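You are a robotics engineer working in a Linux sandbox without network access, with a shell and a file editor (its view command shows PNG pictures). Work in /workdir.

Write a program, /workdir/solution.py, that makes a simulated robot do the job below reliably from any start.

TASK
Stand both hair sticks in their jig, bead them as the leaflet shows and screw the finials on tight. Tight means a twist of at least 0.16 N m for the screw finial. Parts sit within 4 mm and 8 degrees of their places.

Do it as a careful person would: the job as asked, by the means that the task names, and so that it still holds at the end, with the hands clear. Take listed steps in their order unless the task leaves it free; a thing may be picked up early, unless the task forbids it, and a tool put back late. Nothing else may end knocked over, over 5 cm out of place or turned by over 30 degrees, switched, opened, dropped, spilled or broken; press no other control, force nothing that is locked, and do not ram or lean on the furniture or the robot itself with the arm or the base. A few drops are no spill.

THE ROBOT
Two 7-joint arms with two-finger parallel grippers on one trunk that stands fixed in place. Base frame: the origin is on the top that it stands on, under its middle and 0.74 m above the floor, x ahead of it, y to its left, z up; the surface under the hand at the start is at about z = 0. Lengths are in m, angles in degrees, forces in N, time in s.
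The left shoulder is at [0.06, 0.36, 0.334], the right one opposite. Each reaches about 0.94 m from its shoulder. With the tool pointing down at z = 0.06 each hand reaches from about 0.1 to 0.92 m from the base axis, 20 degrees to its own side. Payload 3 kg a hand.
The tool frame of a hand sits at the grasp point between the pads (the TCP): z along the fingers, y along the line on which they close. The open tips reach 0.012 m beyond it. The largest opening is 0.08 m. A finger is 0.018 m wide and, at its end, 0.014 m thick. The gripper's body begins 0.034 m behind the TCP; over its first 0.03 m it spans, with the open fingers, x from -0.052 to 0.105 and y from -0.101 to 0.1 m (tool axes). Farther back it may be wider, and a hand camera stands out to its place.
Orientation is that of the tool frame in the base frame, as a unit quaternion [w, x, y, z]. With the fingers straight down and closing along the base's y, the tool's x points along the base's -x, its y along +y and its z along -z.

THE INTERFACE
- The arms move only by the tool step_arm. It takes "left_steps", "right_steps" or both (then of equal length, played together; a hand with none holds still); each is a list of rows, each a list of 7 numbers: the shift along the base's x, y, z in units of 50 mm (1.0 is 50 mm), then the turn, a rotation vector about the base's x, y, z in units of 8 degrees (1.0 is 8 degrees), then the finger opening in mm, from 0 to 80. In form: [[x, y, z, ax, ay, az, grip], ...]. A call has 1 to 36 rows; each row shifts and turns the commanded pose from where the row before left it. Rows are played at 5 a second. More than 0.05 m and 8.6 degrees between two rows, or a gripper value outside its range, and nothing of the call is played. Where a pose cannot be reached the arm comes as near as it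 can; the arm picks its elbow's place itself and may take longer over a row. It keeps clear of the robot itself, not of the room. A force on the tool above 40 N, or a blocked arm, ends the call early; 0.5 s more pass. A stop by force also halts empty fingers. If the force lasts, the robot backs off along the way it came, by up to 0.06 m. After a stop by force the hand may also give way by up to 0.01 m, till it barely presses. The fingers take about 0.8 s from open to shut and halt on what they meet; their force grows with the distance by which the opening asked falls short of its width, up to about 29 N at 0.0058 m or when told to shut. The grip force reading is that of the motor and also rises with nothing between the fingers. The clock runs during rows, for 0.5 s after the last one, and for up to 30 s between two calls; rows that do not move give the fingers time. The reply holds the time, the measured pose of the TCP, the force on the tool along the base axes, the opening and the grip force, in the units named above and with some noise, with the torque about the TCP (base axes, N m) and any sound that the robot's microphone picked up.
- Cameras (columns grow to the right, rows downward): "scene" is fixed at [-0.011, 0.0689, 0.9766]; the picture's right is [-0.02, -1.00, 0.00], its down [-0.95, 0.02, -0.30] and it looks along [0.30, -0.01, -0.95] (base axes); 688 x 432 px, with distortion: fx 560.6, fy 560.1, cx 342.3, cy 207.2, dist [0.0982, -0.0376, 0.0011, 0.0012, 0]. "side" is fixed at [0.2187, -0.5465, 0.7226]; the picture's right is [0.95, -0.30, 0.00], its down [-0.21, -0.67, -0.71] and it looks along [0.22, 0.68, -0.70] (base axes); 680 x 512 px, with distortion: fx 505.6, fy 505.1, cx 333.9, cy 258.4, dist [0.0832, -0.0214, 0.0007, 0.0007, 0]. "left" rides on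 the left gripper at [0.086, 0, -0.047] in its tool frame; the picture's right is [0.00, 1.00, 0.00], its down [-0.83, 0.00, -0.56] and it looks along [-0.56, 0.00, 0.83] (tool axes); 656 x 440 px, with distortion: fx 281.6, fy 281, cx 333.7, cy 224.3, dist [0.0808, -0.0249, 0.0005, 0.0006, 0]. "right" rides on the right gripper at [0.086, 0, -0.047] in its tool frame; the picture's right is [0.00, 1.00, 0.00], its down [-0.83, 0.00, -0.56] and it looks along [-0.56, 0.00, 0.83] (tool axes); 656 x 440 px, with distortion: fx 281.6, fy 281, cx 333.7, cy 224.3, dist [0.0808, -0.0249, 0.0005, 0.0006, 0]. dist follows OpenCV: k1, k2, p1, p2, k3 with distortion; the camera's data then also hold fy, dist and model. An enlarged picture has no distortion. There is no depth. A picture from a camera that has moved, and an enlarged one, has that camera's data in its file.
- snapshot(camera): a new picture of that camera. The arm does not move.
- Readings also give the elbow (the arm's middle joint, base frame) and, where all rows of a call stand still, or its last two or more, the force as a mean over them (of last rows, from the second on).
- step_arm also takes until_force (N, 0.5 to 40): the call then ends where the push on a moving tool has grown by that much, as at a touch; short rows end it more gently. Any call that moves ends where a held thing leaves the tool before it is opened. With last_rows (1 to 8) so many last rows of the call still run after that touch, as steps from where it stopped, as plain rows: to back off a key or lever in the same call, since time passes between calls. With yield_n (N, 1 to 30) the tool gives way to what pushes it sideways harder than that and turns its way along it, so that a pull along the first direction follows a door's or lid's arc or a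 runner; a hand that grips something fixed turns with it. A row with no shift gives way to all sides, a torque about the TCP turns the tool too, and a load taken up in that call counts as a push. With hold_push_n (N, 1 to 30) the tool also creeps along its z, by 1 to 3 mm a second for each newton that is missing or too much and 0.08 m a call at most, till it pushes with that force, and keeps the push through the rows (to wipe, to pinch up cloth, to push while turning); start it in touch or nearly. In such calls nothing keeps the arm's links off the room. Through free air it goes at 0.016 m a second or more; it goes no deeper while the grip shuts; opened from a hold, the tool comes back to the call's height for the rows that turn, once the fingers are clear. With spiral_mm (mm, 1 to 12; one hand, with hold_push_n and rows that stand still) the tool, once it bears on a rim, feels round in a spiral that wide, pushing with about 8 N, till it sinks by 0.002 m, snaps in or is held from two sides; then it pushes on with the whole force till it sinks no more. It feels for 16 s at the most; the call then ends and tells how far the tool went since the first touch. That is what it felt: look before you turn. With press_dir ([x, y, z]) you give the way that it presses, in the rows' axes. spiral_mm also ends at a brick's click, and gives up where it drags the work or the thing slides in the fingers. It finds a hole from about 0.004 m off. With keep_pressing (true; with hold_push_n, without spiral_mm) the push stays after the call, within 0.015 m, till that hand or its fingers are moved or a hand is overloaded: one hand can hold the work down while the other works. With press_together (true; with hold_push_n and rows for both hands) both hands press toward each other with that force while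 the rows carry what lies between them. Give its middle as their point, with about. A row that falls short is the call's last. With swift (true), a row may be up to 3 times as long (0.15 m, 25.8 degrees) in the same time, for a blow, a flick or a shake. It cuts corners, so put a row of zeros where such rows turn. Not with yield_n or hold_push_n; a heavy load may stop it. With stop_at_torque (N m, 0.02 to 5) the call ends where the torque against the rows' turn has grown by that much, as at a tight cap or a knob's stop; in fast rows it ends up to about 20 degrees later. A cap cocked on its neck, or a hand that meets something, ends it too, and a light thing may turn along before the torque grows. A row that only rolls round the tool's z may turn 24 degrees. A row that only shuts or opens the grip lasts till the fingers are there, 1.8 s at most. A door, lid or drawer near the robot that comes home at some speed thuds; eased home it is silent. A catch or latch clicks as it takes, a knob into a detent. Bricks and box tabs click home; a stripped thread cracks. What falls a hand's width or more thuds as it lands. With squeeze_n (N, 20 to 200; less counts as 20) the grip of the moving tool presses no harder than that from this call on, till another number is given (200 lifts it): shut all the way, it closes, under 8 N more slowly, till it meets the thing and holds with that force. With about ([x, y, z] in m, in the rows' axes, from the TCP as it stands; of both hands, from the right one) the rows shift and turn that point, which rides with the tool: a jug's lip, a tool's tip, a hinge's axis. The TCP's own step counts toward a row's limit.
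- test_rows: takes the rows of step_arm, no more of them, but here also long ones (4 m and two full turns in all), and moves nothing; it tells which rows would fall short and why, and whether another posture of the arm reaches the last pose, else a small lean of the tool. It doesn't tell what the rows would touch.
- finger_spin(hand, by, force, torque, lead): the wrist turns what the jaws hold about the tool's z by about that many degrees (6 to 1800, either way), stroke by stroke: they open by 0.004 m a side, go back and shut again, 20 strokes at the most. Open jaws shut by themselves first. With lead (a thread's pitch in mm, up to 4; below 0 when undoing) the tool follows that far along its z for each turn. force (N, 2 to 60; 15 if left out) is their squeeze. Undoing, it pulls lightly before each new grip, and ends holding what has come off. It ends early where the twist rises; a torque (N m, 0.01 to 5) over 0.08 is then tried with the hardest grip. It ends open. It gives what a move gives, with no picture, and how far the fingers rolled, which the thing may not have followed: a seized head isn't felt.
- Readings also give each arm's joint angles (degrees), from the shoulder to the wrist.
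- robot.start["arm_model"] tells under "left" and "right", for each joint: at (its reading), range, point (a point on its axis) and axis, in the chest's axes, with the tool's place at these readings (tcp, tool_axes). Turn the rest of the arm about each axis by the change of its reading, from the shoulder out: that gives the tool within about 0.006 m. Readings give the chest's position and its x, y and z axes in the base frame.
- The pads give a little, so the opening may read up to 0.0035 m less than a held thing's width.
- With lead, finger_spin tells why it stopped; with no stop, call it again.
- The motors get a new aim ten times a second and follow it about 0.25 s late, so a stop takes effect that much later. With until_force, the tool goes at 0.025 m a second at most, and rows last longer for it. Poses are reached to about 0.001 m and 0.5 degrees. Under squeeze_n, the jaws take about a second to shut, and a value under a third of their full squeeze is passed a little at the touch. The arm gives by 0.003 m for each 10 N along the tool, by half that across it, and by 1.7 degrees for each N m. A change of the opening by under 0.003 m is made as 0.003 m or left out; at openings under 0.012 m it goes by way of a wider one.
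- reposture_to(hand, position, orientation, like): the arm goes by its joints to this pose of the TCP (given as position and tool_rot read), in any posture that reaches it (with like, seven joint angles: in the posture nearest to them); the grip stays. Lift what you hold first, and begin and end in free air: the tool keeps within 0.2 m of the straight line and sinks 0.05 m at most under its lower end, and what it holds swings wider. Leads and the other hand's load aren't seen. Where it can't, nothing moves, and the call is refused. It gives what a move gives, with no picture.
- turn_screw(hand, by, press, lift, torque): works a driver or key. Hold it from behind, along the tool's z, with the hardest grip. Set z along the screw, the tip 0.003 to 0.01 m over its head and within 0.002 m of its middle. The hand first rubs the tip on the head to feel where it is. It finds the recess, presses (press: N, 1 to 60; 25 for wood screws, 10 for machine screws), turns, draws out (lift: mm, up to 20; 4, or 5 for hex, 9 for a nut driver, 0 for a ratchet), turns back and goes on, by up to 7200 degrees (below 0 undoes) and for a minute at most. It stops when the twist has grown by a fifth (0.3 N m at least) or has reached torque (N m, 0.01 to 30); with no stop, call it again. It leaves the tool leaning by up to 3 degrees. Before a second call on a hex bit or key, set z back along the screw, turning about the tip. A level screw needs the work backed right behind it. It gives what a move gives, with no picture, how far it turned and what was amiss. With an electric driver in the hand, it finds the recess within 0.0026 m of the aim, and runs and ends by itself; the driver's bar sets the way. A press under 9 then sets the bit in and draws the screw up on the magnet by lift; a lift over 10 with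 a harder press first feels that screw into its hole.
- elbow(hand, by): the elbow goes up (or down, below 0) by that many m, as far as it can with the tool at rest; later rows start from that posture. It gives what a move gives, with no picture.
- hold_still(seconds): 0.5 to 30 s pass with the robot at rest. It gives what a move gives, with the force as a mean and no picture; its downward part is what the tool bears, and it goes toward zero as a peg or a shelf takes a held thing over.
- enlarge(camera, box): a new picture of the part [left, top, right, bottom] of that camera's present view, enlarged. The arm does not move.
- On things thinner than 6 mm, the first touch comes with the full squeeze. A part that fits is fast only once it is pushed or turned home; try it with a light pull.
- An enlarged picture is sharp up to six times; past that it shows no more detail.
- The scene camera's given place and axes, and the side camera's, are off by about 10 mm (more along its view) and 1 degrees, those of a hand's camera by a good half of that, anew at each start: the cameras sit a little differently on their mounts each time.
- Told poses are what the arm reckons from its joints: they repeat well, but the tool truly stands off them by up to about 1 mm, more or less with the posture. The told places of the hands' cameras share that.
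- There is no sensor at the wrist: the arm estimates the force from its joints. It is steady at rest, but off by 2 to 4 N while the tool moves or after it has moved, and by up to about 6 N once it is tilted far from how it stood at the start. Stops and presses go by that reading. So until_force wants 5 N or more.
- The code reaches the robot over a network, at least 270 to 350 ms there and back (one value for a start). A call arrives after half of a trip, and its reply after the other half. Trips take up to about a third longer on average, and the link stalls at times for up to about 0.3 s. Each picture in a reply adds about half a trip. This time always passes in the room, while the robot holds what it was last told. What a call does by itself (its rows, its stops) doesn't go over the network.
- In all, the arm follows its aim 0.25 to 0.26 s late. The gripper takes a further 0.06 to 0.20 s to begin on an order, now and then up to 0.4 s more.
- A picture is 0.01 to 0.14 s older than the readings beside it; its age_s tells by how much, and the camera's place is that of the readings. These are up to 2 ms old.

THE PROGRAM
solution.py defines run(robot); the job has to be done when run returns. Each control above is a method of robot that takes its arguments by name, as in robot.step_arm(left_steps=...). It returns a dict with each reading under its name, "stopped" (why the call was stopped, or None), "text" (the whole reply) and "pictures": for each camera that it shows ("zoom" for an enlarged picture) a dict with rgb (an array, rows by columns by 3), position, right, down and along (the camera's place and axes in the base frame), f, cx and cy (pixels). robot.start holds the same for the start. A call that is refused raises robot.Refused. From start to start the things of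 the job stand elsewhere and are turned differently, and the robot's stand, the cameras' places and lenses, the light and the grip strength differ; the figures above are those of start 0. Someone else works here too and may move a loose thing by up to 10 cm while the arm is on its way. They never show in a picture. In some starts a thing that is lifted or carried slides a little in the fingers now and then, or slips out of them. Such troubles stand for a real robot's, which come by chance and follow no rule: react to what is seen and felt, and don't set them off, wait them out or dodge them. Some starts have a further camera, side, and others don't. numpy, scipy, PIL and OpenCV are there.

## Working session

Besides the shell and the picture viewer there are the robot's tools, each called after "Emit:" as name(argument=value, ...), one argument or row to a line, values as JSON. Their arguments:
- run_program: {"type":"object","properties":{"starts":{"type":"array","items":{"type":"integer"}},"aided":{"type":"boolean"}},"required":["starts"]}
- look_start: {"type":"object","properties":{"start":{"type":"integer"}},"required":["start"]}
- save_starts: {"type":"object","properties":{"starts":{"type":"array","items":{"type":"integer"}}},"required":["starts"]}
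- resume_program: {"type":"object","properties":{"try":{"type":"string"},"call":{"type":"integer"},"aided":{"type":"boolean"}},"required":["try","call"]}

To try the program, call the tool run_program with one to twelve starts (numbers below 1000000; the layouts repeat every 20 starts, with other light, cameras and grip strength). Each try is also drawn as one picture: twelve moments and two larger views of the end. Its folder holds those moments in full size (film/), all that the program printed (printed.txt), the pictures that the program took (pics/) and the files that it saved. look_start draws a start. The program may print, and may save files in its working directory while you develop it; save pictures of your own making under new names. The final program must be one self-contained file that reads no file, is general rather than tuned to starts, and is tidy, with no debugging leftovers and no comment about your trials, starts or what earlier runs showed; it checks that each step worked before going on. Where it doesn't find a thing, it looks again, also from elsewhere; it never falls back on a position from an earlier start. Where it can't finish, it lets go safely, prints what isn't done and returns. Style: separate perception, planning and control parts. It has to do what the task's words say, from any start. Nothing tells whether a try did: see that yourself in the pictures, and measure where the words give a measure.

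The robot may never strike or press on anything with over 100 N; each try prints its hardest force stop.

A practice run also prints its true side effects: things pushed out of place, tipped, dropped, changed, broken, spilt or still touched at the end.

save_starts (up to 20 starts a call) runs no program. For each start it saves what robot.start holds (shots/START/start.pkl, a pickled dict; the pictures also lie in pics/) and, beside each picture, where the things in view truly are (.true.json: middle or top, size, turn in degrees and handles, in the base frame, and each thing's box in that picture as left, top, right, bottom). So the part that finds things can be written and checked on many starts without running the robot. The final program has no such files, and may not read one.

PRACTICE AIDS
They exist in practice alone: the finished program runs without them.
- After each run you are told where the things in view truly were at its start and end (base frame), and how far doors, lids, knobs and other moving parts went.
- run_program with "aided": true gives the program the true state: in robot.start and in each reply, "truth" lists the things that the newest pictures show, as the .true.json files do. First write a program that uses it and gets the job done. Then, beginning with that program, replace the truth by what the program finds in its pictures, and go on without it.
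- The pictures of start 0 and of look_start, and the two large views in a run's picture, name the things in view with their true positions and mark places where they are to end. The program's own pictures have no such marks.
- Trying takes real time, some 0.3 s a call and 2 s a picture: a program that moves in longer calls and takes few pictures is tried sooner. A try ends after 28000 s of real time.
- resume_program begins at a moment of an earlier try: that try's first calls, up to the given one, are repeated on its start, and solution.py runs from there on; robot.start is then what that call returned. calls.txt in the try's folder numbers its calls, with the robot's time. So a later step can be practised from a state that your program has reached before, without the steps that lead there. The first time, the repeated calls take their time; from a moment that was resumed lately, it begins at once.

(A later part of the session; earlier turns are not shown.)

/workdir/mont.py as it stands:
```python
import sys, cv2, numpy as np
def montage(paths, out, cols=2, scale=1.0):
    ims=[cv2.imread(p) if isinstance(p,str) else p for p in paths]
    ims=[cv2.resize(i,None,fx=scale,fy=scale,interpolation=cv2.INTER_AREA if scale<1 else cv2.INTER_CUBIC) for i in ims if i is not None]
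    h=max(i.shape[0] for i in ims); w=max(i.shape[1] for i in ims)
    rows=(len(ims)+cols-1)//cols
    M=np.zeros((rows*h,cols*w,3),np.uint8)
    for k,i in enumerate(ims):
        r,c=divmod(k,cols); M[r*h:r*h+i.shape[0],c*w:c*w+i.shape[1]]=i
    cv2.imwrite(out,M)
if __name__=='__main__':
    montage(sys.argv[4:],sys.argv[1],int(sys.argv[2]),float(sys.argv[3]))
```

View /workdir/tmp/m.png

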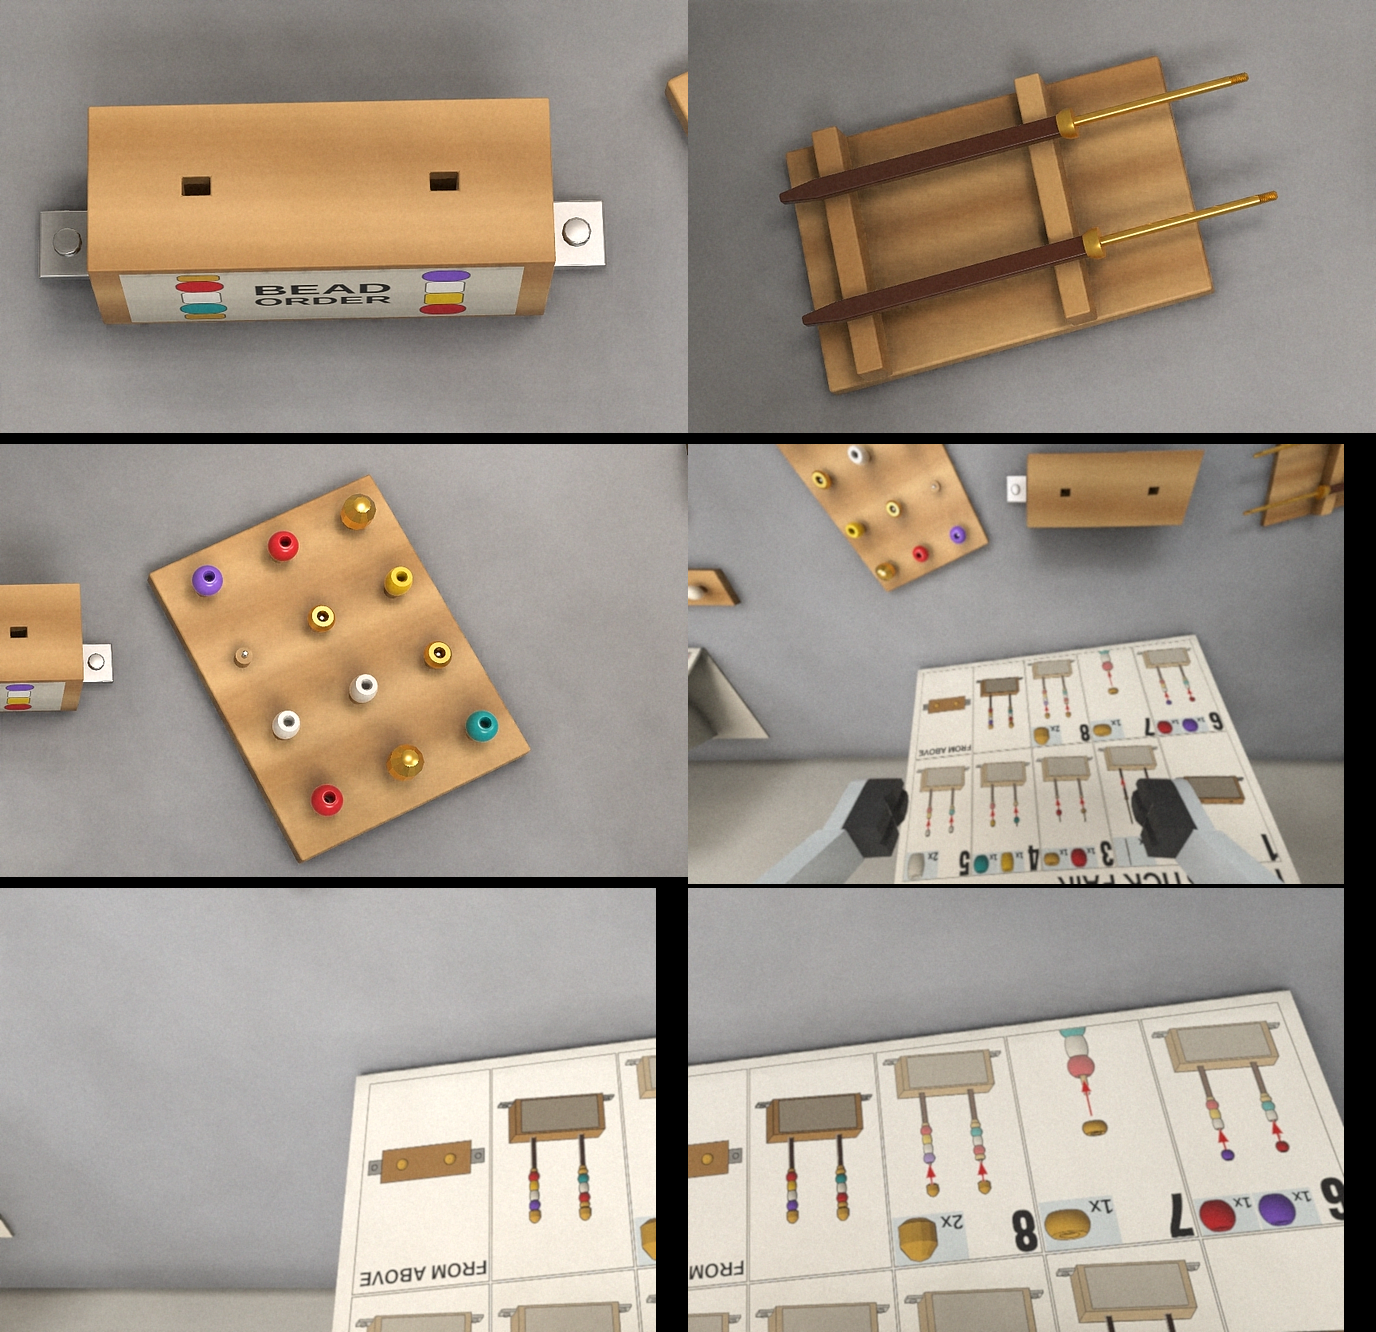

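View /workdir/tmp/m2.png

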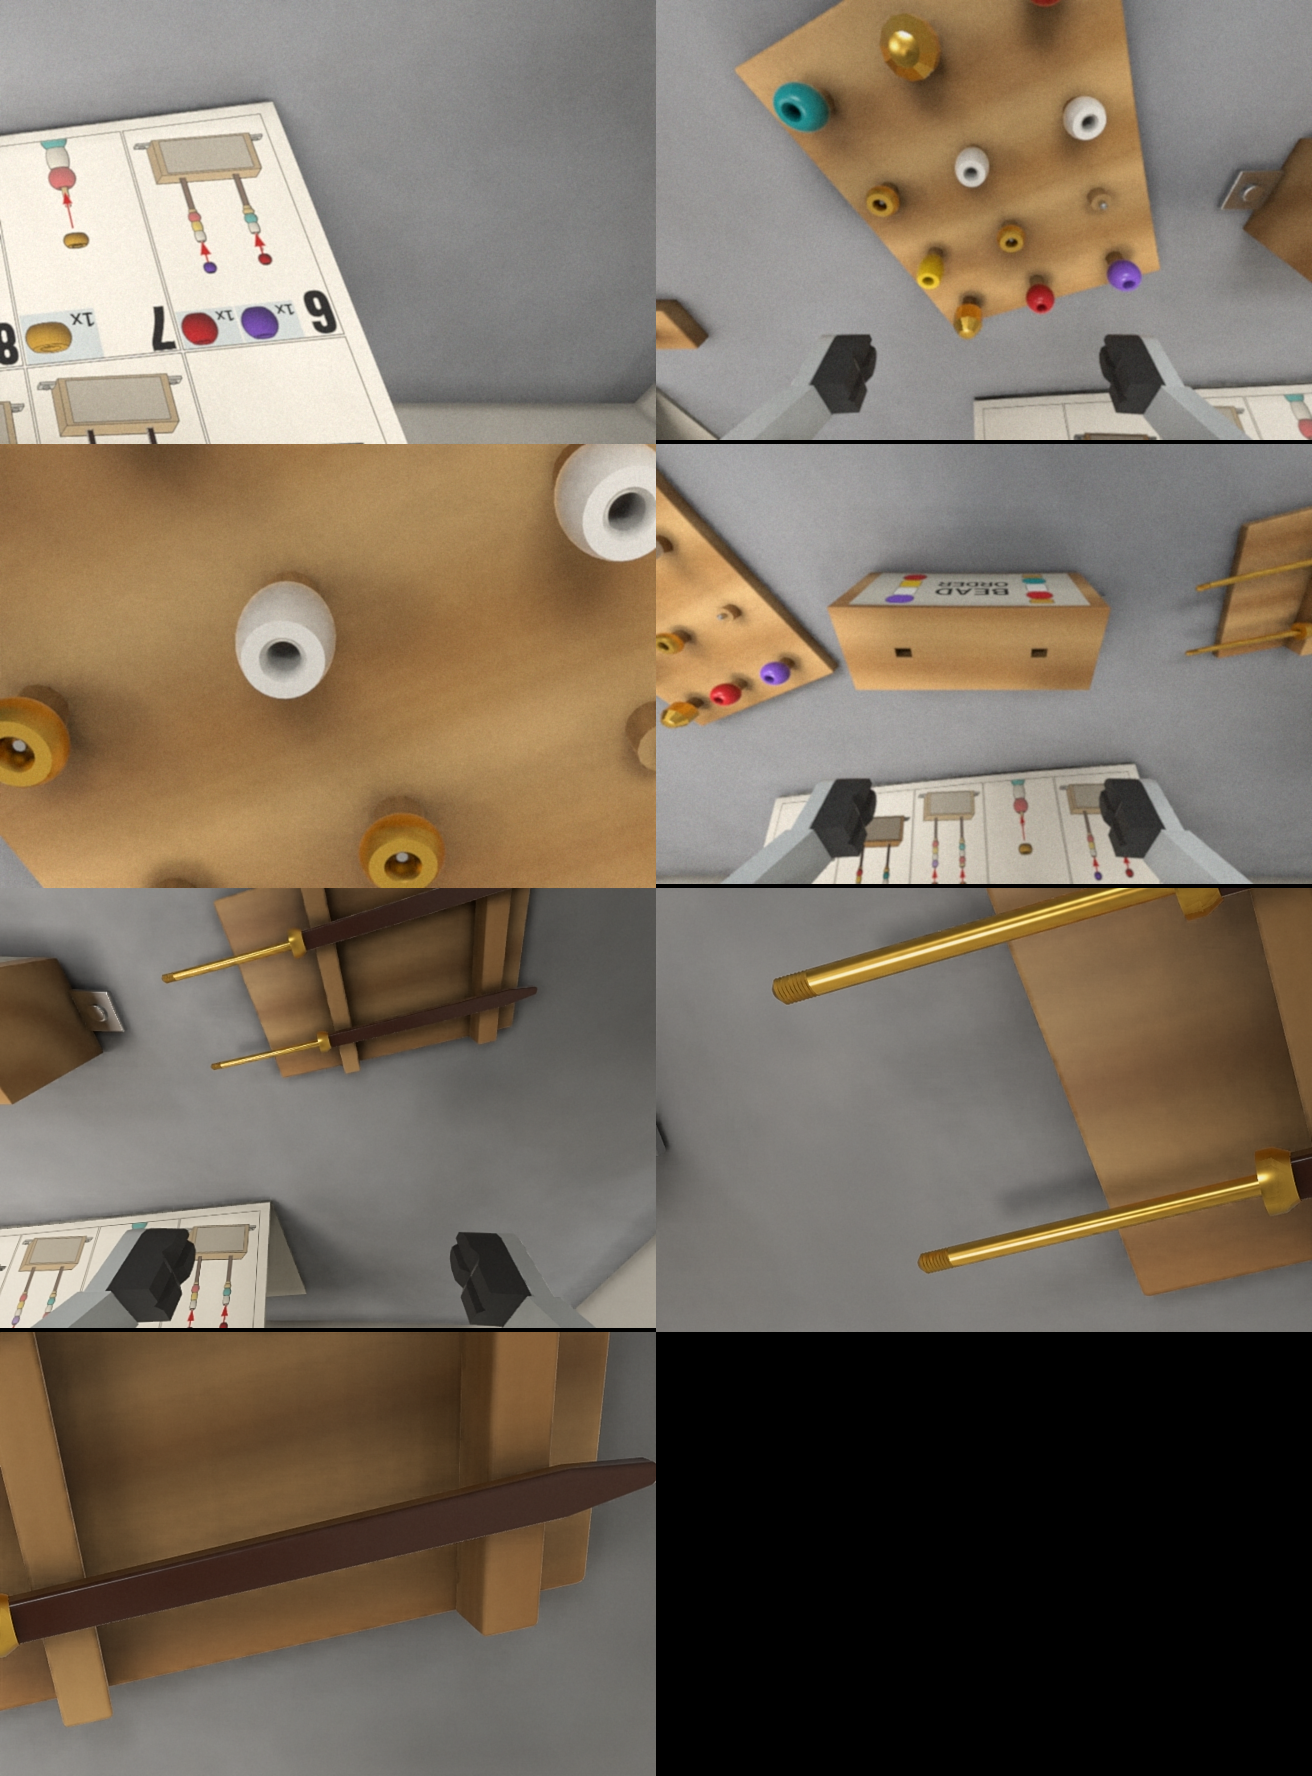

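```bash
mkdir -p /workdir/src /workdir/exp; cd /workdir
cat > exp/base.py <<'E'
import numpy as np, time, pickle, cv2
from scipy.spatial.transform import Rotation as Rot
def quat2R(q): return Rot.from_quat([q[1],q[2],q[3],q[0]]).as_matrix()
def R2quat(R):
    q=Rot.from_matrix(R).as_quat(); return [float(q[3]),float(q[0]),float(q[1]),float(q[2])]
DOWN=np.diag([-1.,1,-1])
def rot(ax,a): return Rot.from_euler(ax,a,degrees=True).as_matrix()
class B:
    def __init__(s,robot):
        s.r=robot; s.st=dict(robot.start); s.log=[]; s.grip={'left':80,'right':80}
    def pose(s,h): return np.array(s.st[h+'_position']),quat2R(s.st[h+'_tool_rot'])
    def up(s,r):
        s.st.update(r); return r
    def move(s,h,p,R,grip=None,still=2,**kw):
        if grip is not None: s.grip[h]=grip
        p0,R0=s.pose(h)
        d=np.array(p)-p0; rv=np.degrees(Rot.from_matrix(R@R0.T).as_rotvec())
        n=int(max(1,np.ceil(np.linalg.norm(d)/0.03),np.ceil(np.linalg.norm(rv)/7)))
        row=[float(v) for v in list(d/n/0.05)+list(rv/n/8)]+[s.grip[h]]
        r=s.up(s.r.step_arm(**{h+'_steps':[row]*n+[[0]*6+[s.grip[h]]]*still},**kw))
        p1,R1=s.pose(h)
        print('move',h,np.round(p,4),'err',np.round((p1-p)*1000,1),np.round(np.degrees(Rot.from_matrix(R1@R.T).as_rotvec()),2),r['stopped'],r[h+'_joint angles'],r['time'])
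        return r
    def snap(s,c,tag=''):
        r=s.r.snapshot(camera=c); p=r['pictures'][c]
        s.log.append((tag,c,{k:v for k,v in s.st.items() if k not in('pictures','truth')},p,{k:v for k,v in r.items() if k not in('pictures',)})); return p
    def zoom(s,c,b,tag=''):
        r=s.r.enlarge(camera=c,box=[int(v) for v in b]); p=r['pictures']['zoom']
        s.log.append((tag,c,{k:v for k,v in s.st.items() if k not in('pictures','truth')},p,{k:v for k,v in r.items() if k not in('pictures',)})); return p
    def save(s): pickle.dump(s.log,open('log.pkl','wb'))
E
cat > exp/e1.py <<'E'
def run(robot):
    b=B(robot)
    h='right'
    # views of the jig
    C=np.array([0.29,0.09,0.07])
    def view(C,dist,yaw,pitch,roll=0):
        R=rot('z',yaw)@rot('y',pitch)@rot('x',roll)@DOWN
        cam=C-dist*R@np.array([-0.56,0,0.83])
        p=cam-R@np.array([0.086,0,-0.047])
        b.move(h,p,R,still=4)
        b.snap(h,'v')
    b.move(h,[0.36,0.0,0.33],DOWN)
    print(b.st['text'])
    print(robot.snapshot(camera='right').keys())
    for yaw,pitch in [(0,0),(30,0),(60,0),(90,0),(120,0),(150,0),(180,0),(150,20),(90,20),(45,20),(0,20),(0,34),(-30,20),(45,-15),(90,-15)]:
        view(C,0.22,yaw,pitch)
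    C=np.array([0.26,0.31,0.025])
    view(C,0.3,70,0)
    for yaw,pitch in [(90,0),(50,0),(90,15)]:
        view(C,0.2,yaw,pitch)
        b.zoom(h,[180,120,480,320],'stick')
    b.move(h,[0.3,0.1,0.2],rot('z',45)@DOWN)
    for g in (80,50,20,0):
        b.move(h,[0.3,0.1,0.2],rot('z',45)@DOWN,grip=g,still=6)
        b.snap(h,'f%d'%g)
        b.zoom(h,[120,290,340,440],'fl%d'%g)
        b.zoom(h,[330,290,550,440],'fr%d'%g)
    # rows relative to what?
    for k in range(4):
        r=b.up(robot.step_arm(right_steps=[[0.2,0,0,0,0,0,80]])); print(r['right_position'],r['time'])
    r=b.up(robot.hold_still(seconds=1)); print(r['right_position'],r['time'])
    print(robot.test_rows(right_steps=[[0,0,-1,0,0,0,80],[20,0,0,0,0,0,80]]))
    r=b.up(robot.reposture_to(hand='right',position=[0.35,-0.1,0.3],orientation=R2quat(rot('z',20)@DOWN)));print(r['text'])
    r=b.up(robot.reposture_to(hand='right',position=[0.35,-0.1,0.3],orientation=R2quat(rot('z',20)@DOWN),like=[0,-40,40,150,20,70,20]));print(r['text'])
    r=b.up(robot.step_arm(right_steps=[[0.2,0,0,0,0,0,80]]*3)); print(r['text'])
    r=b.up(robot.step_arm(right_steps=[[-0.2,0,0,0,0,0,80]]*3)); print(r['text'])
    b.save()
E
cat exp/base.py exp/e1.py > solution.py
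```

```text
(no output)
```

Emit:
run_program(
  starts=[0],
  aided=true,
)

```text
start 0: the program ran to its end; ended at 94 s after 70 calls; force stops 0; side effects: none; picture: runs/004_start0/film.png
truly, at the start (base frame, m): hair stick middle [0.238, 0.312, 0.025], turned 15.0 degrees; spacer bead middle [0.303, -0.137, 0.024], turned -66.0 degrees; round bead middle [0.236, -0.222, 0.028], turned -66.0 degrees; barrel bead middle [0.239, -0.111, 0.028], turned -66.0 degrees; round bead middle [0.347, -0.117, 0.028], turned -66.0 degrees; spacer bead middle [0.279, -0.202, 0.024], turned -66.0 degrees; hair stick middle [0.287, 0.324, 0.025], turned 15.0 degrees; round bead middle [0.195, -0.131, 0.028], turned -66.0 degrees; barrel bead middle [0.323, -0.183, 0.028], turned -66.0 degrees; barrel bead middle [0.259, -0.157, 0.028], turned -66.0 degrees; round bead middle [0.326, -0.072, 0.028], turned -66.0 degrees; screw finial middle [0.215, -0.176, 0.03], turned 114.0 degrees; screw finial middle [0.367, -0.163, 0.03], turned 114.0 degrees; leaflet middle [0.59, 0.056, 0.133], turned -81.0 degrees; stick rest middle [0.258, 0.334, 0.011], turned -75.0 degrees; bead board middle [0.281, -0.147, 0.013], turned -66.0 degrees
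truly, at the end (base frame, m): hair stick middle [0.238, 0.312, 0.025], turned 15.0 degrees; spacer bead middle [0.303, -0.137, 0.024], turned -66.0 degrees; round bead middle [0.236, -0.222, 0.028], turned -66.0 degrees; barrel bead middle [0.239, -0.111, 0.028], turned -66.0 degrees; round bead middle [0.347, -0.117, 0.028], turned -66.0 degrees; spacer bead middle [0.279, -0.202, 0.024], turned -66.0 degrees; hair stick middle [0.287, 0.324, 0.025], turned 15.0 degrees; round bead middle [0.195, -0.131, 0.028], turned -66.0 degrees; barrel bead middle [0.323, -0.183, 0.028], turned -66.0 degrees; barrel bead middle [0.259, -0.157, 0.028], turned -66.0 degrees; round bead middle [0.326, -0.072, 0.028], turned -66.0 degrees; screw finial middle [0.215, -0.176, 0.03], turned 114.0 degrees; screw finial middle [0.367, -0.163, 0.03], turned 114.0 degrees; bead board middle [0.281, -0.147, 0.013], turned -66.0 degrees; leaflet middle [0.59, 0.056, 0.133], turned -81.0 degrees; stick rest middle [0.258, 0.334, 0.011], turned -75.0 degrees
: 0.08
right_grasp_force: 0.0
right_joint angles: [36.9, -26.0, 4.9, 150.0, 2.4, 55.8, 20.0]
right_elbow: [0.004, -0.3932, 0.6542]
chest position: [0.0001, -0.0002, 0.334]
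chest axes: [[1.0, -0.0001, 0.0], [0.0001, 1.0, 0.0], [0.0, 0.0, 1.0]]
time: 90.8
left_position: [0.4266, 0.2909, 0.3522]
left_tool_rot: [0.0, 0.0, 1.0, 0.0]
left_wrist_force: [-0.4, -0.1, 0.0]
left_moment: [-0.04, 0.03, -0.19]
left_grip_width: 0.08
left_grasp_force: 0.1
left_joint angles: [7.7, -32.2, 2.6, 146.9, 1.5, 65.2, 9.3]
left_elbow: [-0.038, 0.369, 0.645]
right_position: [0.35, -0.0998, 0.2996]
right_tool_rot: [-0.001, -0.174, 0.985, -0.002]
right_wrist_force: [0.0, -0.7, -0.3]
right_moment: [0.1, 0.05, -0.07]
right_grip_width: 0.08
right_grasp_force: 0.1
right_joint angles: [8.9, -29.9, 31.8, 149.2, 17.9, 58.2, 7.6]
right_elbow: [-0.0431, -0.3321, 0.6429]
chest position: [0.0001, -0.0002, 0.334]
chest axes: [[1.0, 0.0, 0.0], [0.0, 1.0, 0.0], [0.0, 0.0, 1.0]]
time: 92.2
left_position: [0.4266, 0.2909, 0.3522]
left_tool_rot: [0.0, 0.0, 1.0, 0.0]
left_wrist_force: [-0.5, 0.0, 0.1]
left_moment: [-0.05, 0.03, -0.19]
left_grip_width: 0.08
left_grasp_force: 0.1
left_joint angles: [7.7, -32.2, 2.7, 146.9, 1.5, 65.2, 9.3]
left_elbow: [-0.038, 0.369, 0.645]
right_position: [0.3802, -0.1003, 0.3003]
right_tool_rot: [-0.001, -0.174, 0.985, -0.001]
right_wrist_force: [-0.7, -1.0, -0.1]
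right_moment: [0.02, -0.07, -0.06]
right_grip_width: 0.08
right_grasp_force: 0.0
right_joint angles: [6.3, -24.9, 31.5, 145.6, 15.1, 57.0, 7.1]
right_elbow: [-0.013, -0.3251, 0.6501]
right joints allow a turn about the tool's z of: [140.0, -230.0]
chest position: [0.0001, -0.0002, 0.334]
chest axes: [[1.0, 0.0, 0.0], [0.0, 1.0, 0.0], [0.0, 0.0, 1.0]]
time: 93.6
left_position: [0.4266, 0.2909, 0.3521]
left_tool_rot: [0.0, 0.0, 1.0, 0.0]
left_wrist_force: [-0.4, -0.2, 0.1]
left_moment: [-0.01, 0.02, -0.18]
left_grip_width: 0.08
left_grasp_force: 0.0
left_joint angles: [7.7, -32.1, 2.6, 146.9, 1.6, 65.2, 9.3]
left_elbow: [-0.038, 0.369, 0.645]
right_position: [0.3499, -0.1002, 0.3002]
right_tool_rot: [0.0, -0.174, 0.985, -0.002]
right_wrist_force: [-0.4, 0.3, 0.3]
right_moment: [-0.12, -0.02, -0.06]
right_grip_width: 0.08
right_grasp_force: 0.1
right_joint angles: [9.3, -30.0, 31.4, 149.3, 17.7, 58.2, 7.7]
right_elbow: [-0.043, -0.3329, 0.6431]
right joints allow a turn about the tool's z of: [140.0, -280.0]
chest position: [0.0001, -0.0002, 0.334]
chest axes: [[1.0, 0.0, 0.0], [0.0, 1.0, 0.0], [0.0, 0.0, 1.0]]
```

```bash
cd /workdir; ls runs/004_start0; cut -c1-260 runs/004_start0/printed.txt | grep -v "^left_\|^right_\|^chest" | head -60; python3 - <<'E'
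import pickle,cv2
from mont import montage
L=pickle.load(open('runs/004_start0/log.pkl','rb'))
ims=[cv2.cvtColor(l[3]['rgb'],cv2.COLOR_RGB2BGR) for l in L]
print([l[0] for l in L])
montage(ims[:16],'tmp/m.png',4,0.55)
montage([i for i,l in zip(ims,L) if l[0] in('fl80','fr80','fl20','fr20','fl0','stick')],'tmp/m2.png',2,1)
E
```

```text
calls.txt
film
film.png
log.pkl
pics
printed.txt
solution.py
move right [0.36 0.   0.33] err [-0.7 -0.4  0.1] [0. 0. 0.] None [33.8, -13.9, 15.7, 133.8, 4.3, 59.7, 46.8] 2.5
time: 2.5
right joints allow a turn about the tool's z of: [70.0, -260.0]
dict_keys(['stopped', 'text', 'taken', 'truth', 'pictures'])
move right [0.2528 0.09   0.2056] err [ 0.1 -0.3 -0.7] [0. 0. 0.] None [39.9, 1.1, 26.8, 138.2, -0.7, 40.8, 67.3] 6.0
move right [0.2578 0.0714 0.2056] err [ 0.4 -0.2 -0.4] [0.22 0.06 0.27] None [39.1, -1.5, 26.2, 141.0, 1.3, 40.2, 34.2] 9.0
move right [0.2714 0.0578 0.2056] err [0.1 0.  0.3] [-0.2  -0.11 -0.25] None [38.6, -2.5, 24.7, 142.1, 1.3, 40.3, 2.6] 12.1
move right [0.29   0.0528 0.2056] err [-0.5  0.3 -0.3] [-0.16  0.    0.  ] None [38.0, -1.7, 23.0, 141.3, 0.9, 40.4, -29.7] 15.1
move right [0.3086 0.0578 0.2056] err [ 0.3 -0.3  0.4] [ 0.26 -0.02 -0.  ] None [37.2, 0.3, 22.0, 138.9, 0.0, 40.6, -60.9] 18.1
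move right [0.3222 0.0714 0.2056] err [0.2 0.3 0.3] [-0.08  0.14 -0.27] None [36.3, 3.6, 22.4, 134.9, -1.9, 42.0, -89.7] 21.1
move right [0.3272 0.09   0.2056] err [ 0.1 -0.2 -0.8] [-0.23 -0.11  0.34] None [35.2, 6.7, 24.2, 131.4, -4.3, 42.8, -117.9] 24.2
move right [0.2801 0.0957 0.2101] err [-0.3  0.3  0.6] [ 0.39 -0.26  0.06] None [44.7, 5.2, 24.8, 131.9, -29.2, 50.1, -60.3] 27.4
move right [0.29   0.1014 0.2101] err [-0.1  0.3 -0.3] [ 0.14  0.48 -0.08] None [45.5, 14.3, 21.5, 117.6, -13.3, 68.4, -15.8] 31.3
move right [0.2981 0.0981 0.2101] err [ 0.1  0.  -0.6] [-0.5  -0.12  0.13] None [43.8, 14.8, 17.9, 116.4, 1.0, 69.1, 16.4] 34.7
move right [0.3014 0.09   0.2101] err [ 0.1 -0.9 -0.1] [-0.02 -0.3  -0.11] None [41.9, 8.9, 15.3, 125.6, 16.8, 57.8, 46.9] 38.2
move right [0.335  0.09   0.2032] err [0.2 0.4 0.4] [ 0.29 -0.03  0.15] None [40.2, 18.3, 10.6, 113.9, 23.8, 72.2, 38.5] 40.8
move right [0.2999 0.0843 0.2101] err [-0.2 -0.2 -0.3] [ 0.18  0.01 -0.41] None [45.4, 3.9, 11.4, 133.8, 27.1, 46.6, 67.7] 43.9
move right [0.2398 0.0398 0.1914] err [-0.2  0.1  0.8] [-0.34 -0.07  0.02] None [48.2, -8.9, 18.3, 157.2, -9.4, 17.7, 30.2] 48.4
move right [0.29   0.019  0.1914] err [-0.3 -0.2  0.3] [ 0.36 -0.08 -0.01] None [63.6, -7.5, -4.5, 155.5, 21.4, 19.9, -50.3] 51.8
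move right [0.232  0.2329 0.227 ] err [ 0.4  0.4 -0.5] [-0.17  0.44  0.3 ] None [72.2, 18.5, 1.6, 109.8, -0.1, 52.0, 3.6] 55.5
move right [0.26  0.284 0.144] err [ 0.4  0.3 -0.3] [ 0.24 -0.08 -0.4 ] None [68.8, 34.5, 4.4, 97.9, -3.5, 47.6, -14.8] 58.4
move right [0.2433 0.2901 0.144 ] err [-0.6  0.1  0.7] [-0.26  0.01  0.31] None [65.9, 35.0, 9.6, 97.3, -7.3, 48.6, 28.4] 62.5
move right [0.26   0.3157 0.1467] err [ 0.4 -0.4  0. ] [ 0.13 -0.12 -0.31] None [65.2, 50.1, 14.2, 68.8, -14.9, 77.1, -8.6] 66.5
move right [0.3 0.1 0.2] err [-29.4 160.5 -39.3] [-10.54   4.46  32.9 ] None [60.4, 36.5, 14.0, 90.7, -11.4, 65.3, 0.4] 68.8
move right [0.3 0.1 0.2] err [-29.4 160.6 -39.2] [-10.54   4.45  32.98] None [60.4, 36.5, 14.0, 90.7, -11.5, 65.4, 0.3] 69.8
move right [0.3 0.1 0.2] err [-29.5 160.6 -39.3] [-10.54   4.45  32.98] None [60.4, 36.5, 14.0, 90.7, -11.5, 65.4, 0.3] 72.1
move right [0.3 0.1 0.2] err [-29.4 160.6 -39.3] [-10.54   4.45  32.98] None [60.4, 36.5, 14.0, 90.7, -11.5, 65.4, 0.3] 75.1
move right [0.3 0.1 0.2] err [-29.5 160.6 -39.3] [-10.54   4.45  32.98] None [60.4, 36.5, 14.0, 90.7, -11.5, 65.4, 0.3] 78.0
[0.2706, 0.2606, 0.1607] 80.8
[0.2706, 0.2606, 0.1607] 82.0
[0.2706, 0.2606, 0.1607] 83.0
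[0.2706, 0.2606, 0.1607] 84.0
[0.2706, 0.2606, 0.1607] 85.9
{'stopped': None, 'text': 'right hand would fall short: row 2 (row 2: the arm would meet the other arm; short by 0.898 m and 0.0 degrees; no clear posture reaches the last pose from here)', 'right hand would fall short': 'row 2 (row 2: the arm would meet the o
time: 89.0
time: 90.8
time: 92.2
right joints allow a turn about the tool's z of: [140.0, -230.0]
time: 93.6
right joints allow a turn about the tool's z of: [140.0, -280.0]
['v', 'v', 'v', 'v', 'v', 'v', 'v', 'v', 'v', 'v', 'v', 'v', 'v', 'v', 'v', 'v', 'v', 'stick', 'v', 'stick', 'v', 'stick', 'f80', 'fl80', 'fr80', 'f50', 'fl50', 'fr50', 'f20', 'fl20', 'fr20', 'f0', 'fl0', 'fr0']
```

View /workdir/tmp/m2.png

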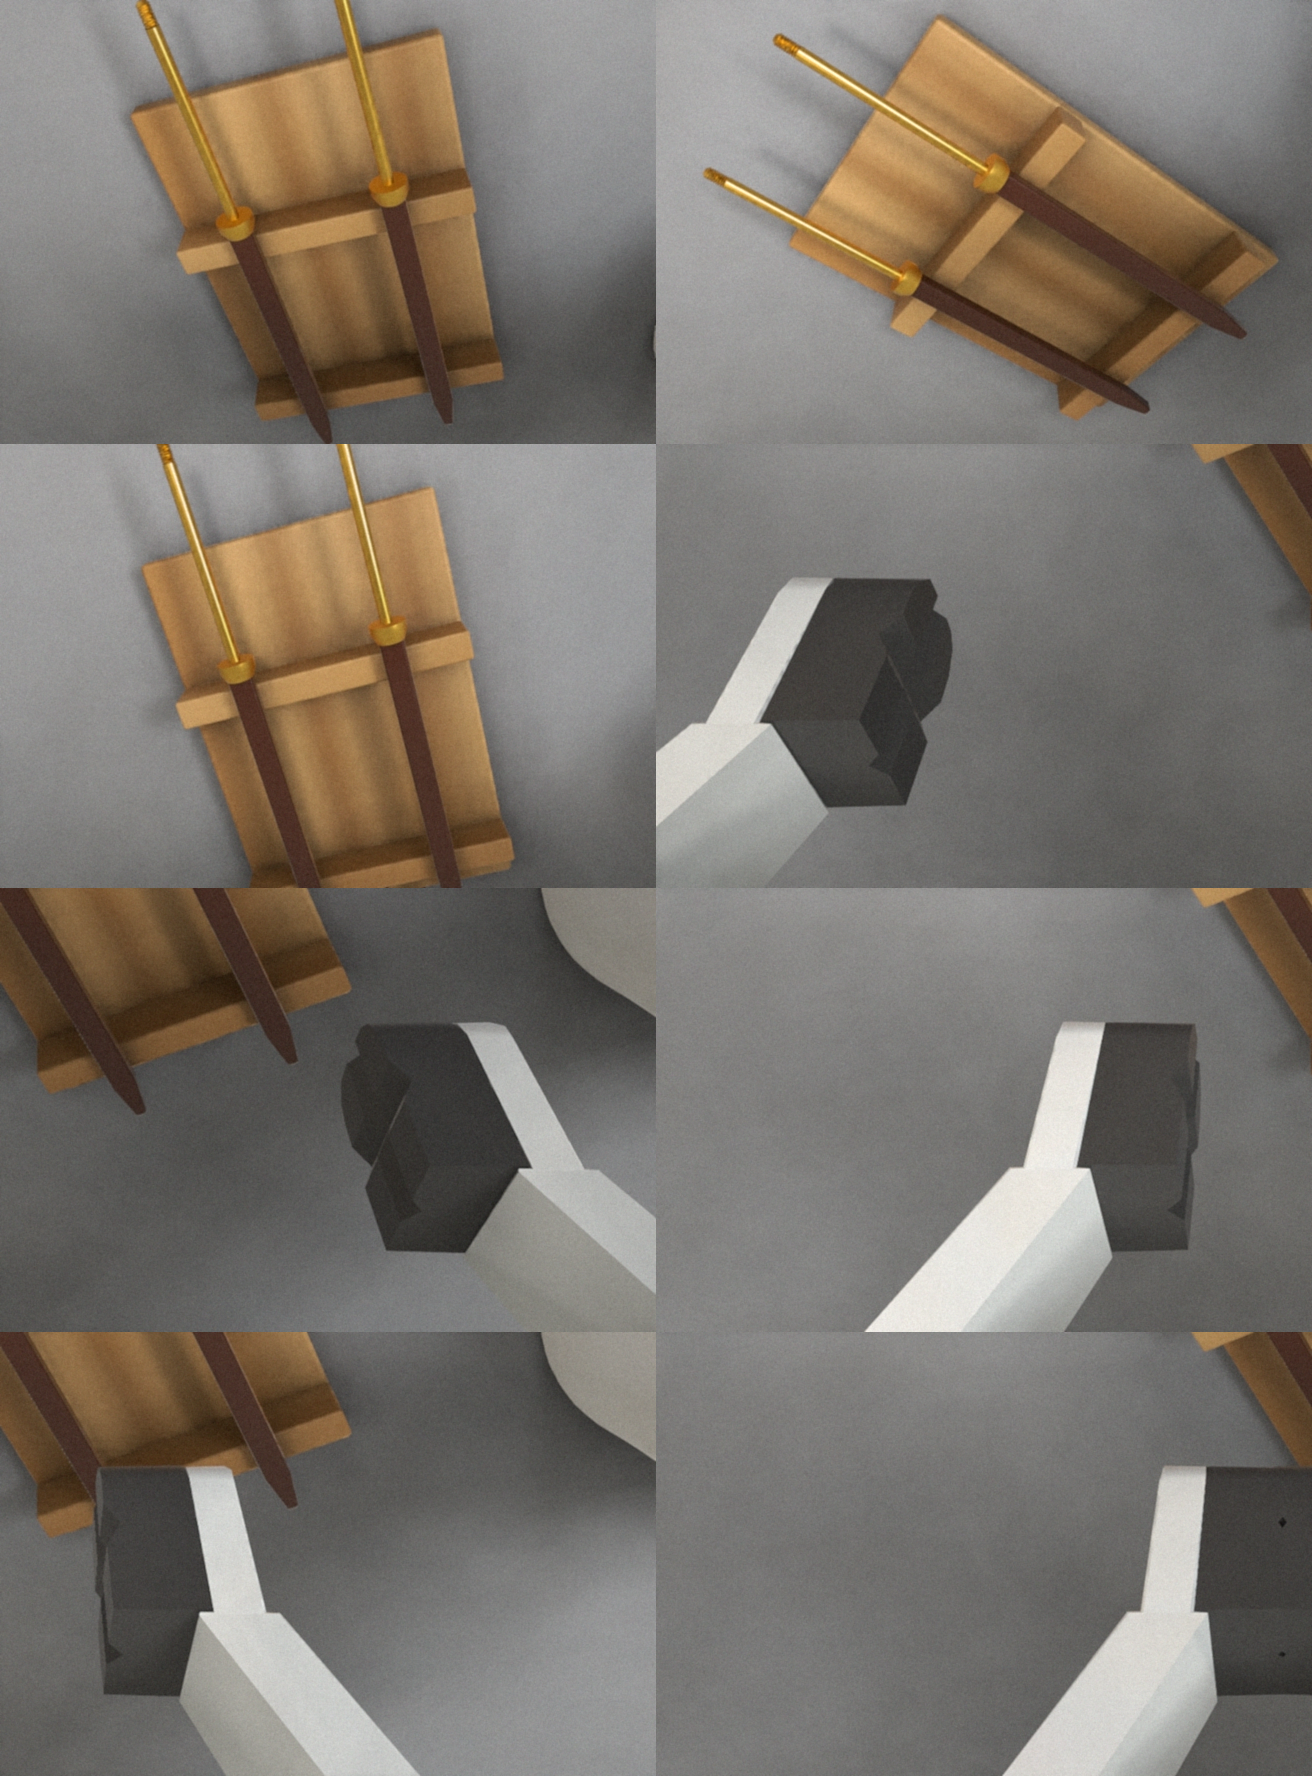

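```bash
cd /workdir; cat > src/a_head.py <<'E'
"""Stand two hair sticks in their jig, bead them as the leaflet shows and screw the finials on."""
import itertools
from dataclasses import dataclass

import cv2
import numpy as np
from scipy.spatial.transform import Rotation

E
cat > src/b_geometry.py <<'E'

# ======================================================================================
# Geometry
# ======================================================================================

EX, EY, UP = np.eye(3)
MM = 0.001


def unit(v):
    v = np.asarray(v, float)
    return v / np.linalg.norm(v, axis=-1, keepdims=True)


def turn(axis, degrees):
    return Rotation.from_rotvec(unit(axis) * np.radians(degrees)).as_matrix()


def rotvec(rot):
    return Rotation.from_matrix(rot).as_rotvec()


def angle_between(a, b):
    return float(np.degrees(np.arccos(np.clip(unit(a) @ unit(b), -1, 1))))


def turn_onto(a, b):
    """The smallest rotation that takes direction a to direction b."""
    axis = np.cross(unit(a), unit(b))
    return turn(axis, angle_between(a, b)) if np.linalg.norm(axis) > 1e-9 else np.eye(3)


def wrap(degrees, period=360.0):
    return (degrees + period / 2) % period - period / 2


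class Pose:
    """A rigid transform; `a @ b` chains two poses, `a(points)` moves points."""

    def __init__(self, p=(0, 0, 0), rot=None):
        self.p = np.array(p, float)
        self.rot = np.eye(3) if rot is None else np.array(rot, float)

    @staticmethod
    def flat(x, y, yaw, z=0.0):
        return Pose((x, y, z), turn(UP, yaw))

    @staticmethod
    def small(twist):
        """From a shift in mm and a rotation vector in degrees."""
        twist = np.asarray(twist, float)
        return Pose(twist[:3] * MM, Rotation.from_rotvec(np.radians(twist[3:])).as_matrix())

    def __matmul__(self, other):
        return Pose(self.p + self.rot @ other.p, self.rot @ other.rot)

    def __call__(self, points):
        return np.asarray(points, float) @ self.rot.T + self.p

    def inverse(self):
        return Pose(-self.rot.T @ self.p, self.rot.T)

    def shifted(self, step):
        return Pose(self.p + step, self.rot)

    def turned(self, rot, about=None):
        about = self.p if about is None else about
        return Pose(about + rot @ (self.p - about), rot @ self.rot)

    def toward(self, other, share):
        spin = Rotation.from_rotvec(share * rotvec(other.rot @ self.rot.T)).as_matrix()
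        return Pose(self.p + share * (other.p - self.p), spin @ self.rot)

    def gap(self, other):
        """Distance in m and angle in degrees to another pose."""
        return (float(np.linalg.norm(other.p - self.p)),
                float(np.degrees(np.linalg.norm(rotvec(other.rot @ self.rot.T)))))

    @property
    def x(self):
        return self.rot[:, 0]

    @property
    def y(self):
        return self.rot[:, 1]

    @property
    def z(self):
        return self.rot[:, 2]

    @property
    def yaw(self):
        return float(np.degrees(np.arctan2(self.rot[1, 0], self.rot[0, 0])))


def orthonormal(columns):
    u, _, vt = np.linalg.svd(np.array(columns, float).T)
    return u @ vt
E
cat > src/d_view.py <<'E'


# ======================================================================================
# Perception: pictures and the fitting of outlines to them
# ======================================================================================

class View:
    """A picture with its lens and the pose of its camera (x right, y down, z along)."""

    def __init__(self, picture, correction=None):
        self.rgb = np.asarray(picture["rgb"])
        self.height, self.width = self.rgb.shape[:2]
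        self.told = Pose(picture["position"],
                         orthonormal([picture["right"], picture["down"], picture["along"]]))
        self.pose = self.told if correction is None else self.told @ correction
        self.f = np.array([picture["f"], picture.get("fy", picture["f"])], float)
        self.centre = np.array([picture["cx"], picture["cy"]], float)
        self.dist = np.array(picture.get("dist", np.zeros(5)), float)
        self.smooth = cv2.GaussianBlur(self.rgb.astype(np.float32), (0, 0), 0.8)

    def project(self, points, pose=None):
        local = (pose or self.pose).inverse()(points)
        depth = np.maximum(local[..., 2], 1e-4)
        x, y = local[..., 0] / depth, local[..., 1] / depth
        k1, k2, p1, p2, k3 = self.dist
        r2 = np.minimum(x * x + y * y, 2.5)
        radial = 1 + r2 * (k1 + r2 * (k2 + r2 * k3))
        bent = np.stack([x * radial + 2 * p1 * x * y + p2 * (r2 + 2 * x * x),
                         y * radial + p1 * (r2 + 2 * y * y) + 2 * p2 * x * y], -1)
        return bent * self.f + self.centre

    def rays(self, pixels):
        pixels = np.asarray(pixels, float)
        plain = ((pixels - self.centre) / self.f).reshape(-1, 1, 2)
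        plain = cv2.undistortPoints(plain, np.eye(3), self.dist).reshape(pixels.shape)
        return unit(np.concatenate([plain, np.ones(plain.shape[:-1] + (1,))], -1) @ self.pose.rot.T)

    def at_height(self, pixels, z):
        rays = self.rays(pixels)
        return self.pose.p + rays * ((z - self.pose.p[2]) / rays[..., 2:])

    def inside(self, pixels, margin=0):
        return ((pixels[..., 0] >= margin) & (pixels[..., 0] <= self.width - 1 - margin)
                & (pixels[..., 1] >= margin) & (pixels[..., 1] <= self.height - 1 - margin))

    def scale(self, point):
        """Pixels per metre at a point."""
        return self.f[0] / max(float((np.asarray(point) - self.pose.p) @ self.pose.z), 1e-3)


def sample(image, pixels):
    """Bilinear values of an image at an array of pixel positions."""
    flat = np.asarray(pixels, np.float32).reshape(-1, 2)
    pad = -len(flat) % 1024
    grid = np.concatenate([flat, np.zeros((pad, 2), np.float32)]).reshape(-1, 1024, 2)
    values = cv2.remap(image, grid, None, cv2.INTER_LINEAR, borderMode=cv2.BORDER_REPLICATE)
    values = values.reshape((-1,) + image.shape[2:])[:len(flat)]
    return values.reshape(pixels.shape[:-1] + image.shape[2:])
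E
cat > dev.py <<'E'
import glob, os, pickle, cv2, numpy as np
_ns=globals()
for f in sorted(glob.glob('/workdir/src/*.py')):
    exec(compile(open(f).read(),f,'exec'),_ns)
from mont import montage
def bgr(rgb): return cv2.cvtColor(np.ascontiguousarray(rgb),cv2.COLOR_RGB2BGR)
def load_start(s): return pickle.load(open(f'/workdir/shots/{s}/start.pkl','rb'))
np.set_printoptions(precision=4,suppress=True,linewidth=160)
E
python3 - <<'E'
from dev import *
for s in range(0,20,3):
    d=load_start(s)
    for h in('left','right'):
        m=d['arm_model'][h]
        T=Pose(d[h+'_position'],orthonormal(m['tool_axes']))
        v=View(d['pictures'][h]); M=T.inverse()@v.told
        print(s,h,M.p*1000,M.z,M.x,v.f,v.centre,v.dist, m['point'][0], d['chest position'])
E
```

```text
0 left [ 85.      -0.1122 -47.5   ] [-0.5624  0.001   0.8269] [ 0.001   1.     -0.0005] [281.6 281. ] [333.7 224.3] [ 0.0808 -0.0249  0.0005  0.0006  0.    ] [0.06, 0.36, 0.0] [0.0001, -0.0002, 0.334]
0 right [ 85.8096  -0.0075 -48.1828] [-0.5624  0.0012  0.8269] [ 0.001   1.     -0.0008] [281.6 281. ] [333.7 224.3] [ 0.0808 -0.0249  0.0005  0.0006  0.    ] [0.06, -0.36, 0.0] [0.0001, -0.0002, 0.334]
3 left [ 86.0851   0.8555 -47.6259] [-0.5621 -0.0006  0.8271] [0.0008 1.     0.0013] [281.6 281. ] [333.7 224.3] [ 0.0808 -0.0249  0.0005  0.0006  0.    ] [0.06, 0.36, 0.0] [0.0001, 0.0001, 0.334]
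3 right [ 85.6562   0.4551 -48.3772] [-0.5621 -0.0006  0.8271] [0.0008 1.     0.0013] [281.6 281. ] [333.7 224.3] [ 0.0808 -0.0249  0.0005  0.0006  0.    ] [0.06, -0.36, 0.0] [0.0001, 0.0001, 0.334]
6 left [ 85.8904  -0.5163 -47.4173] [-0.5623  0.001   0.8269] [ 0.0004  1.     -0.0009] [281.6 281. ] [333.7 224.3] [ 0.0808 -0.0249  0.0005  0.0006  0.    ] [0.06, 0.36, 0.0] [-0.0002, -0.0, 0.3341]
6 right [ 86.005   -0.258  -48.1913] [-0.5625  0.0009  0.8268] [ 0.0001  1.     -0.001 ] [281.6 281. ] [333.7 224.3] [ 0.0808 -0.0249  0.0005  0.0006  0.    ] [0.06, -0.36, 0.0] [-0.0002, -0.0, 0.3341]
9 left [ 86.3491  -1.0955 -47.8139] [-0.5629  0.0004  0.8265] [-0.0001  1.     -0.0005] [281.6 281. ] [333.7 224.3] [ 0.0808 -0.0249  0.0005  0.0006  0.    ] [0.06, 0.36, 0.0] [0.0001, -0.0, 0.3342]
9 right [ 86.334   -0.3529 -48.8395] [-0.5628  0.0003  0.8266] [ 0.0003  1.     -0.0002] [281.6 281. ] [333.7 224.3] [ 0.0808 -0.0249  0.0005  0.0006  0.    ] [0.06, -0.36, 0.0] [0.0001, -0.0, 0.3342]
12 left [ 86.4858   0.222  -47.3259] [-0.5618  0.0002  0.8272] [ 0.0001  1.     -0.0002] [281.6 281. ] [333.7 224.3] [ 0.0808 -0.0249  0.0005  0.0006  0.    ] [0.06, 0.36, 0.0] [0.0, 0.0, 0.334]
12 right [ 85.7192   0.1455 -48.1658] [-0.5621  0.0004  0.8271] [ 0.0002  1.     -0.0004] [281.6 281. ] [333.7 224.3] [ 0.0808 -0.0249  0.0005  0.0006  0.    ] [0.06, -0.36, 0.0] [0.0, 0.0, 0.334]
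15 left [ 85.4817  -0.5222 -47.6338] [-0.5628  0.0009  0.8266] [-0.0006  1.     -0.0015] [281.6 281. ] [333.7 224.3] [ 0.0808 -0.0249  0.0005  0.0006  0.    ] [0.06, 0.36, 0.0] [-0.0, -0.0002, 0.334]
15 right [ 85.8051  -0.3546 -48.7913] [-0.5626  0.0007  0.8267] [-0.0006  1.     -0.0013] [281.6 281. ] [333.7 224.3] [ 0.0808 -0.0249  0.0005  0.0006  0.    ] [0.06, -0.36, 0.0] [-0.0, -0.0002, 0.334]
18 left [ 85.3951  -0.9266 -47.6084] [-0.5623  0.0002  0.8269] [-0.0006  1.     -0.0007] [281.6 281. ] [333.7 224.3] [ 0.0808 -0.0249  0.0005  0.0006  0.    ] [0.06, 0.36, 0.0] [0.0001, 0.0, 0.3339]
18 right [ 85.8416  -0.5063 -48.6032] [-0.562   0.0004  0.8271] [-0.0002  1.     -0.0006] [281.6 281. ] [333.7 224.3] [ 0.0808 -0.0249  0.0005  0.0006  0.    ] [0.06, -0.36, 0.0] [0.0001, 0.0, 0.3339]
```

```bash
cd /workdir; python3 - <<'E'
from dev import *
L=pickle.load(open('runs/004_start0/log.pkl','rb'))
def q2R(q): return Rotation.from_quat([q[1],q[2],q[3],q[0]]).as_matrix()
for tag,c,st,p,r in L:
    if tag not in('v','f80'): continue
    T=Pose(st[c+'_position'],q2R(st[c+'_tool_rot']))
    v=View(p); M=T.inverse()@v.told
    print(tag,M.p*1000,M.z,M.x,p['age_s'],r.get('taken'))
ims=[bgr(l[3]['rgb']) for l in L]
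montage(ims[:15],'tmp/m.png',4,0.55)
E
```

```text
v [ 85.5  -0.1 -48.4] [-0.5622  0.0009  0.827 ] [ 0.001   1.     -0.0005] 0.118 
v [ 85.6507  -0.0461 -48.49  ] [-0.561  -0.0003  0.8278] [-0.0005  1.      0.    ] 0.096 
v [ 85.9197  -0.0994 -48.1288] [-0.5636 -0.      0.8261] [-0.0006  1.     -0.0004] 0.087 
v [ 86.1369  -0.1    -48.2565] [-0.5628  0.0001  0.8266] [0.001  1.     0.0005] 0.091 
v [ 86.199   -0.1332 -48.3219] [-0.5629  0.001   0.8265] [ 0.0007  1.     -0.0007] 0.099 
v [ 86.1519   0.0485 -48.0215] [-0.5632  0.0016  0.8263] [ 0.0022  1.     -0.0005] 0.1 
v [ 85.8971   0.3087 -48.3285] [-0.5627 -0.0003  0.8267] [0.0002 1.     0.0005] 0.088 
v [ 86.2563   0.1022 -47.7505] [-0.5635 -0.0007  0.8261] [0.0013 1.     0.0017] 0.113 
v [ 86.2187   0.1267 -47.9675] [-0.5637 -0.0001  0.826 ] [0.0019 1.     0.0015] 0.119 
v [ 86.4147  -0.2904 -48.2491] [-0.5626  0.0019  0.8267] [ 0.002   1.     -0.0009] 0.091 
v [ 85.8025  -0.0526 -48.3069] [-0.562   0.0007  0.8271] [ 0.001   1.     -0.0002] 0.103 
v [ 86.133   -0.0416 -48.2009] [-0.5618  0.0014  0.8273] [ 0.0012  1.     -0.0009] 0.1 
v [ 85.879   -0.0818 -48.2269] [-0.5623  0.0009  0.8269] [0.0017 1.     0.0001] 0.118 
v [ 85.4307   0.0553 -48.1302] [-0.5629  0.0015  0.8265] [ 0.0003  1.     -0.0016] 0.098 
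v [ 85.938   -0.2511 -48.0724] [-0.5638 -0.0003  0.8259] [0.0006 1.     0.0008] 0.116 
v [ 85.9055  -0.1926 -48.2401] [-0.5626  0.0001  0.8267] [ 0.      1.     -0.0001] 0.089 
v [ 85.8968  -0.1759 -48.3649] [-0.5617  0.0004  0.8273] [0.0018 1.     0.0007] 0.096 
v [ 85.9042  -0.3315 -48.2979] [-0.5627  0.0017  0.8267] [ 0.0001  1.     -0.002 ] 0.116 
v [ 86.2806  -0.3322 -48.2704] [-0.5628  0.0005  0.8266] [0.0016 1.     0.0004] 0.118 
f80 [ 85.7837  -0.179  -48.0235] [-0.562   0.0011  0.8271] [ 0.0016  1.     -0.0002] 0.1 
```

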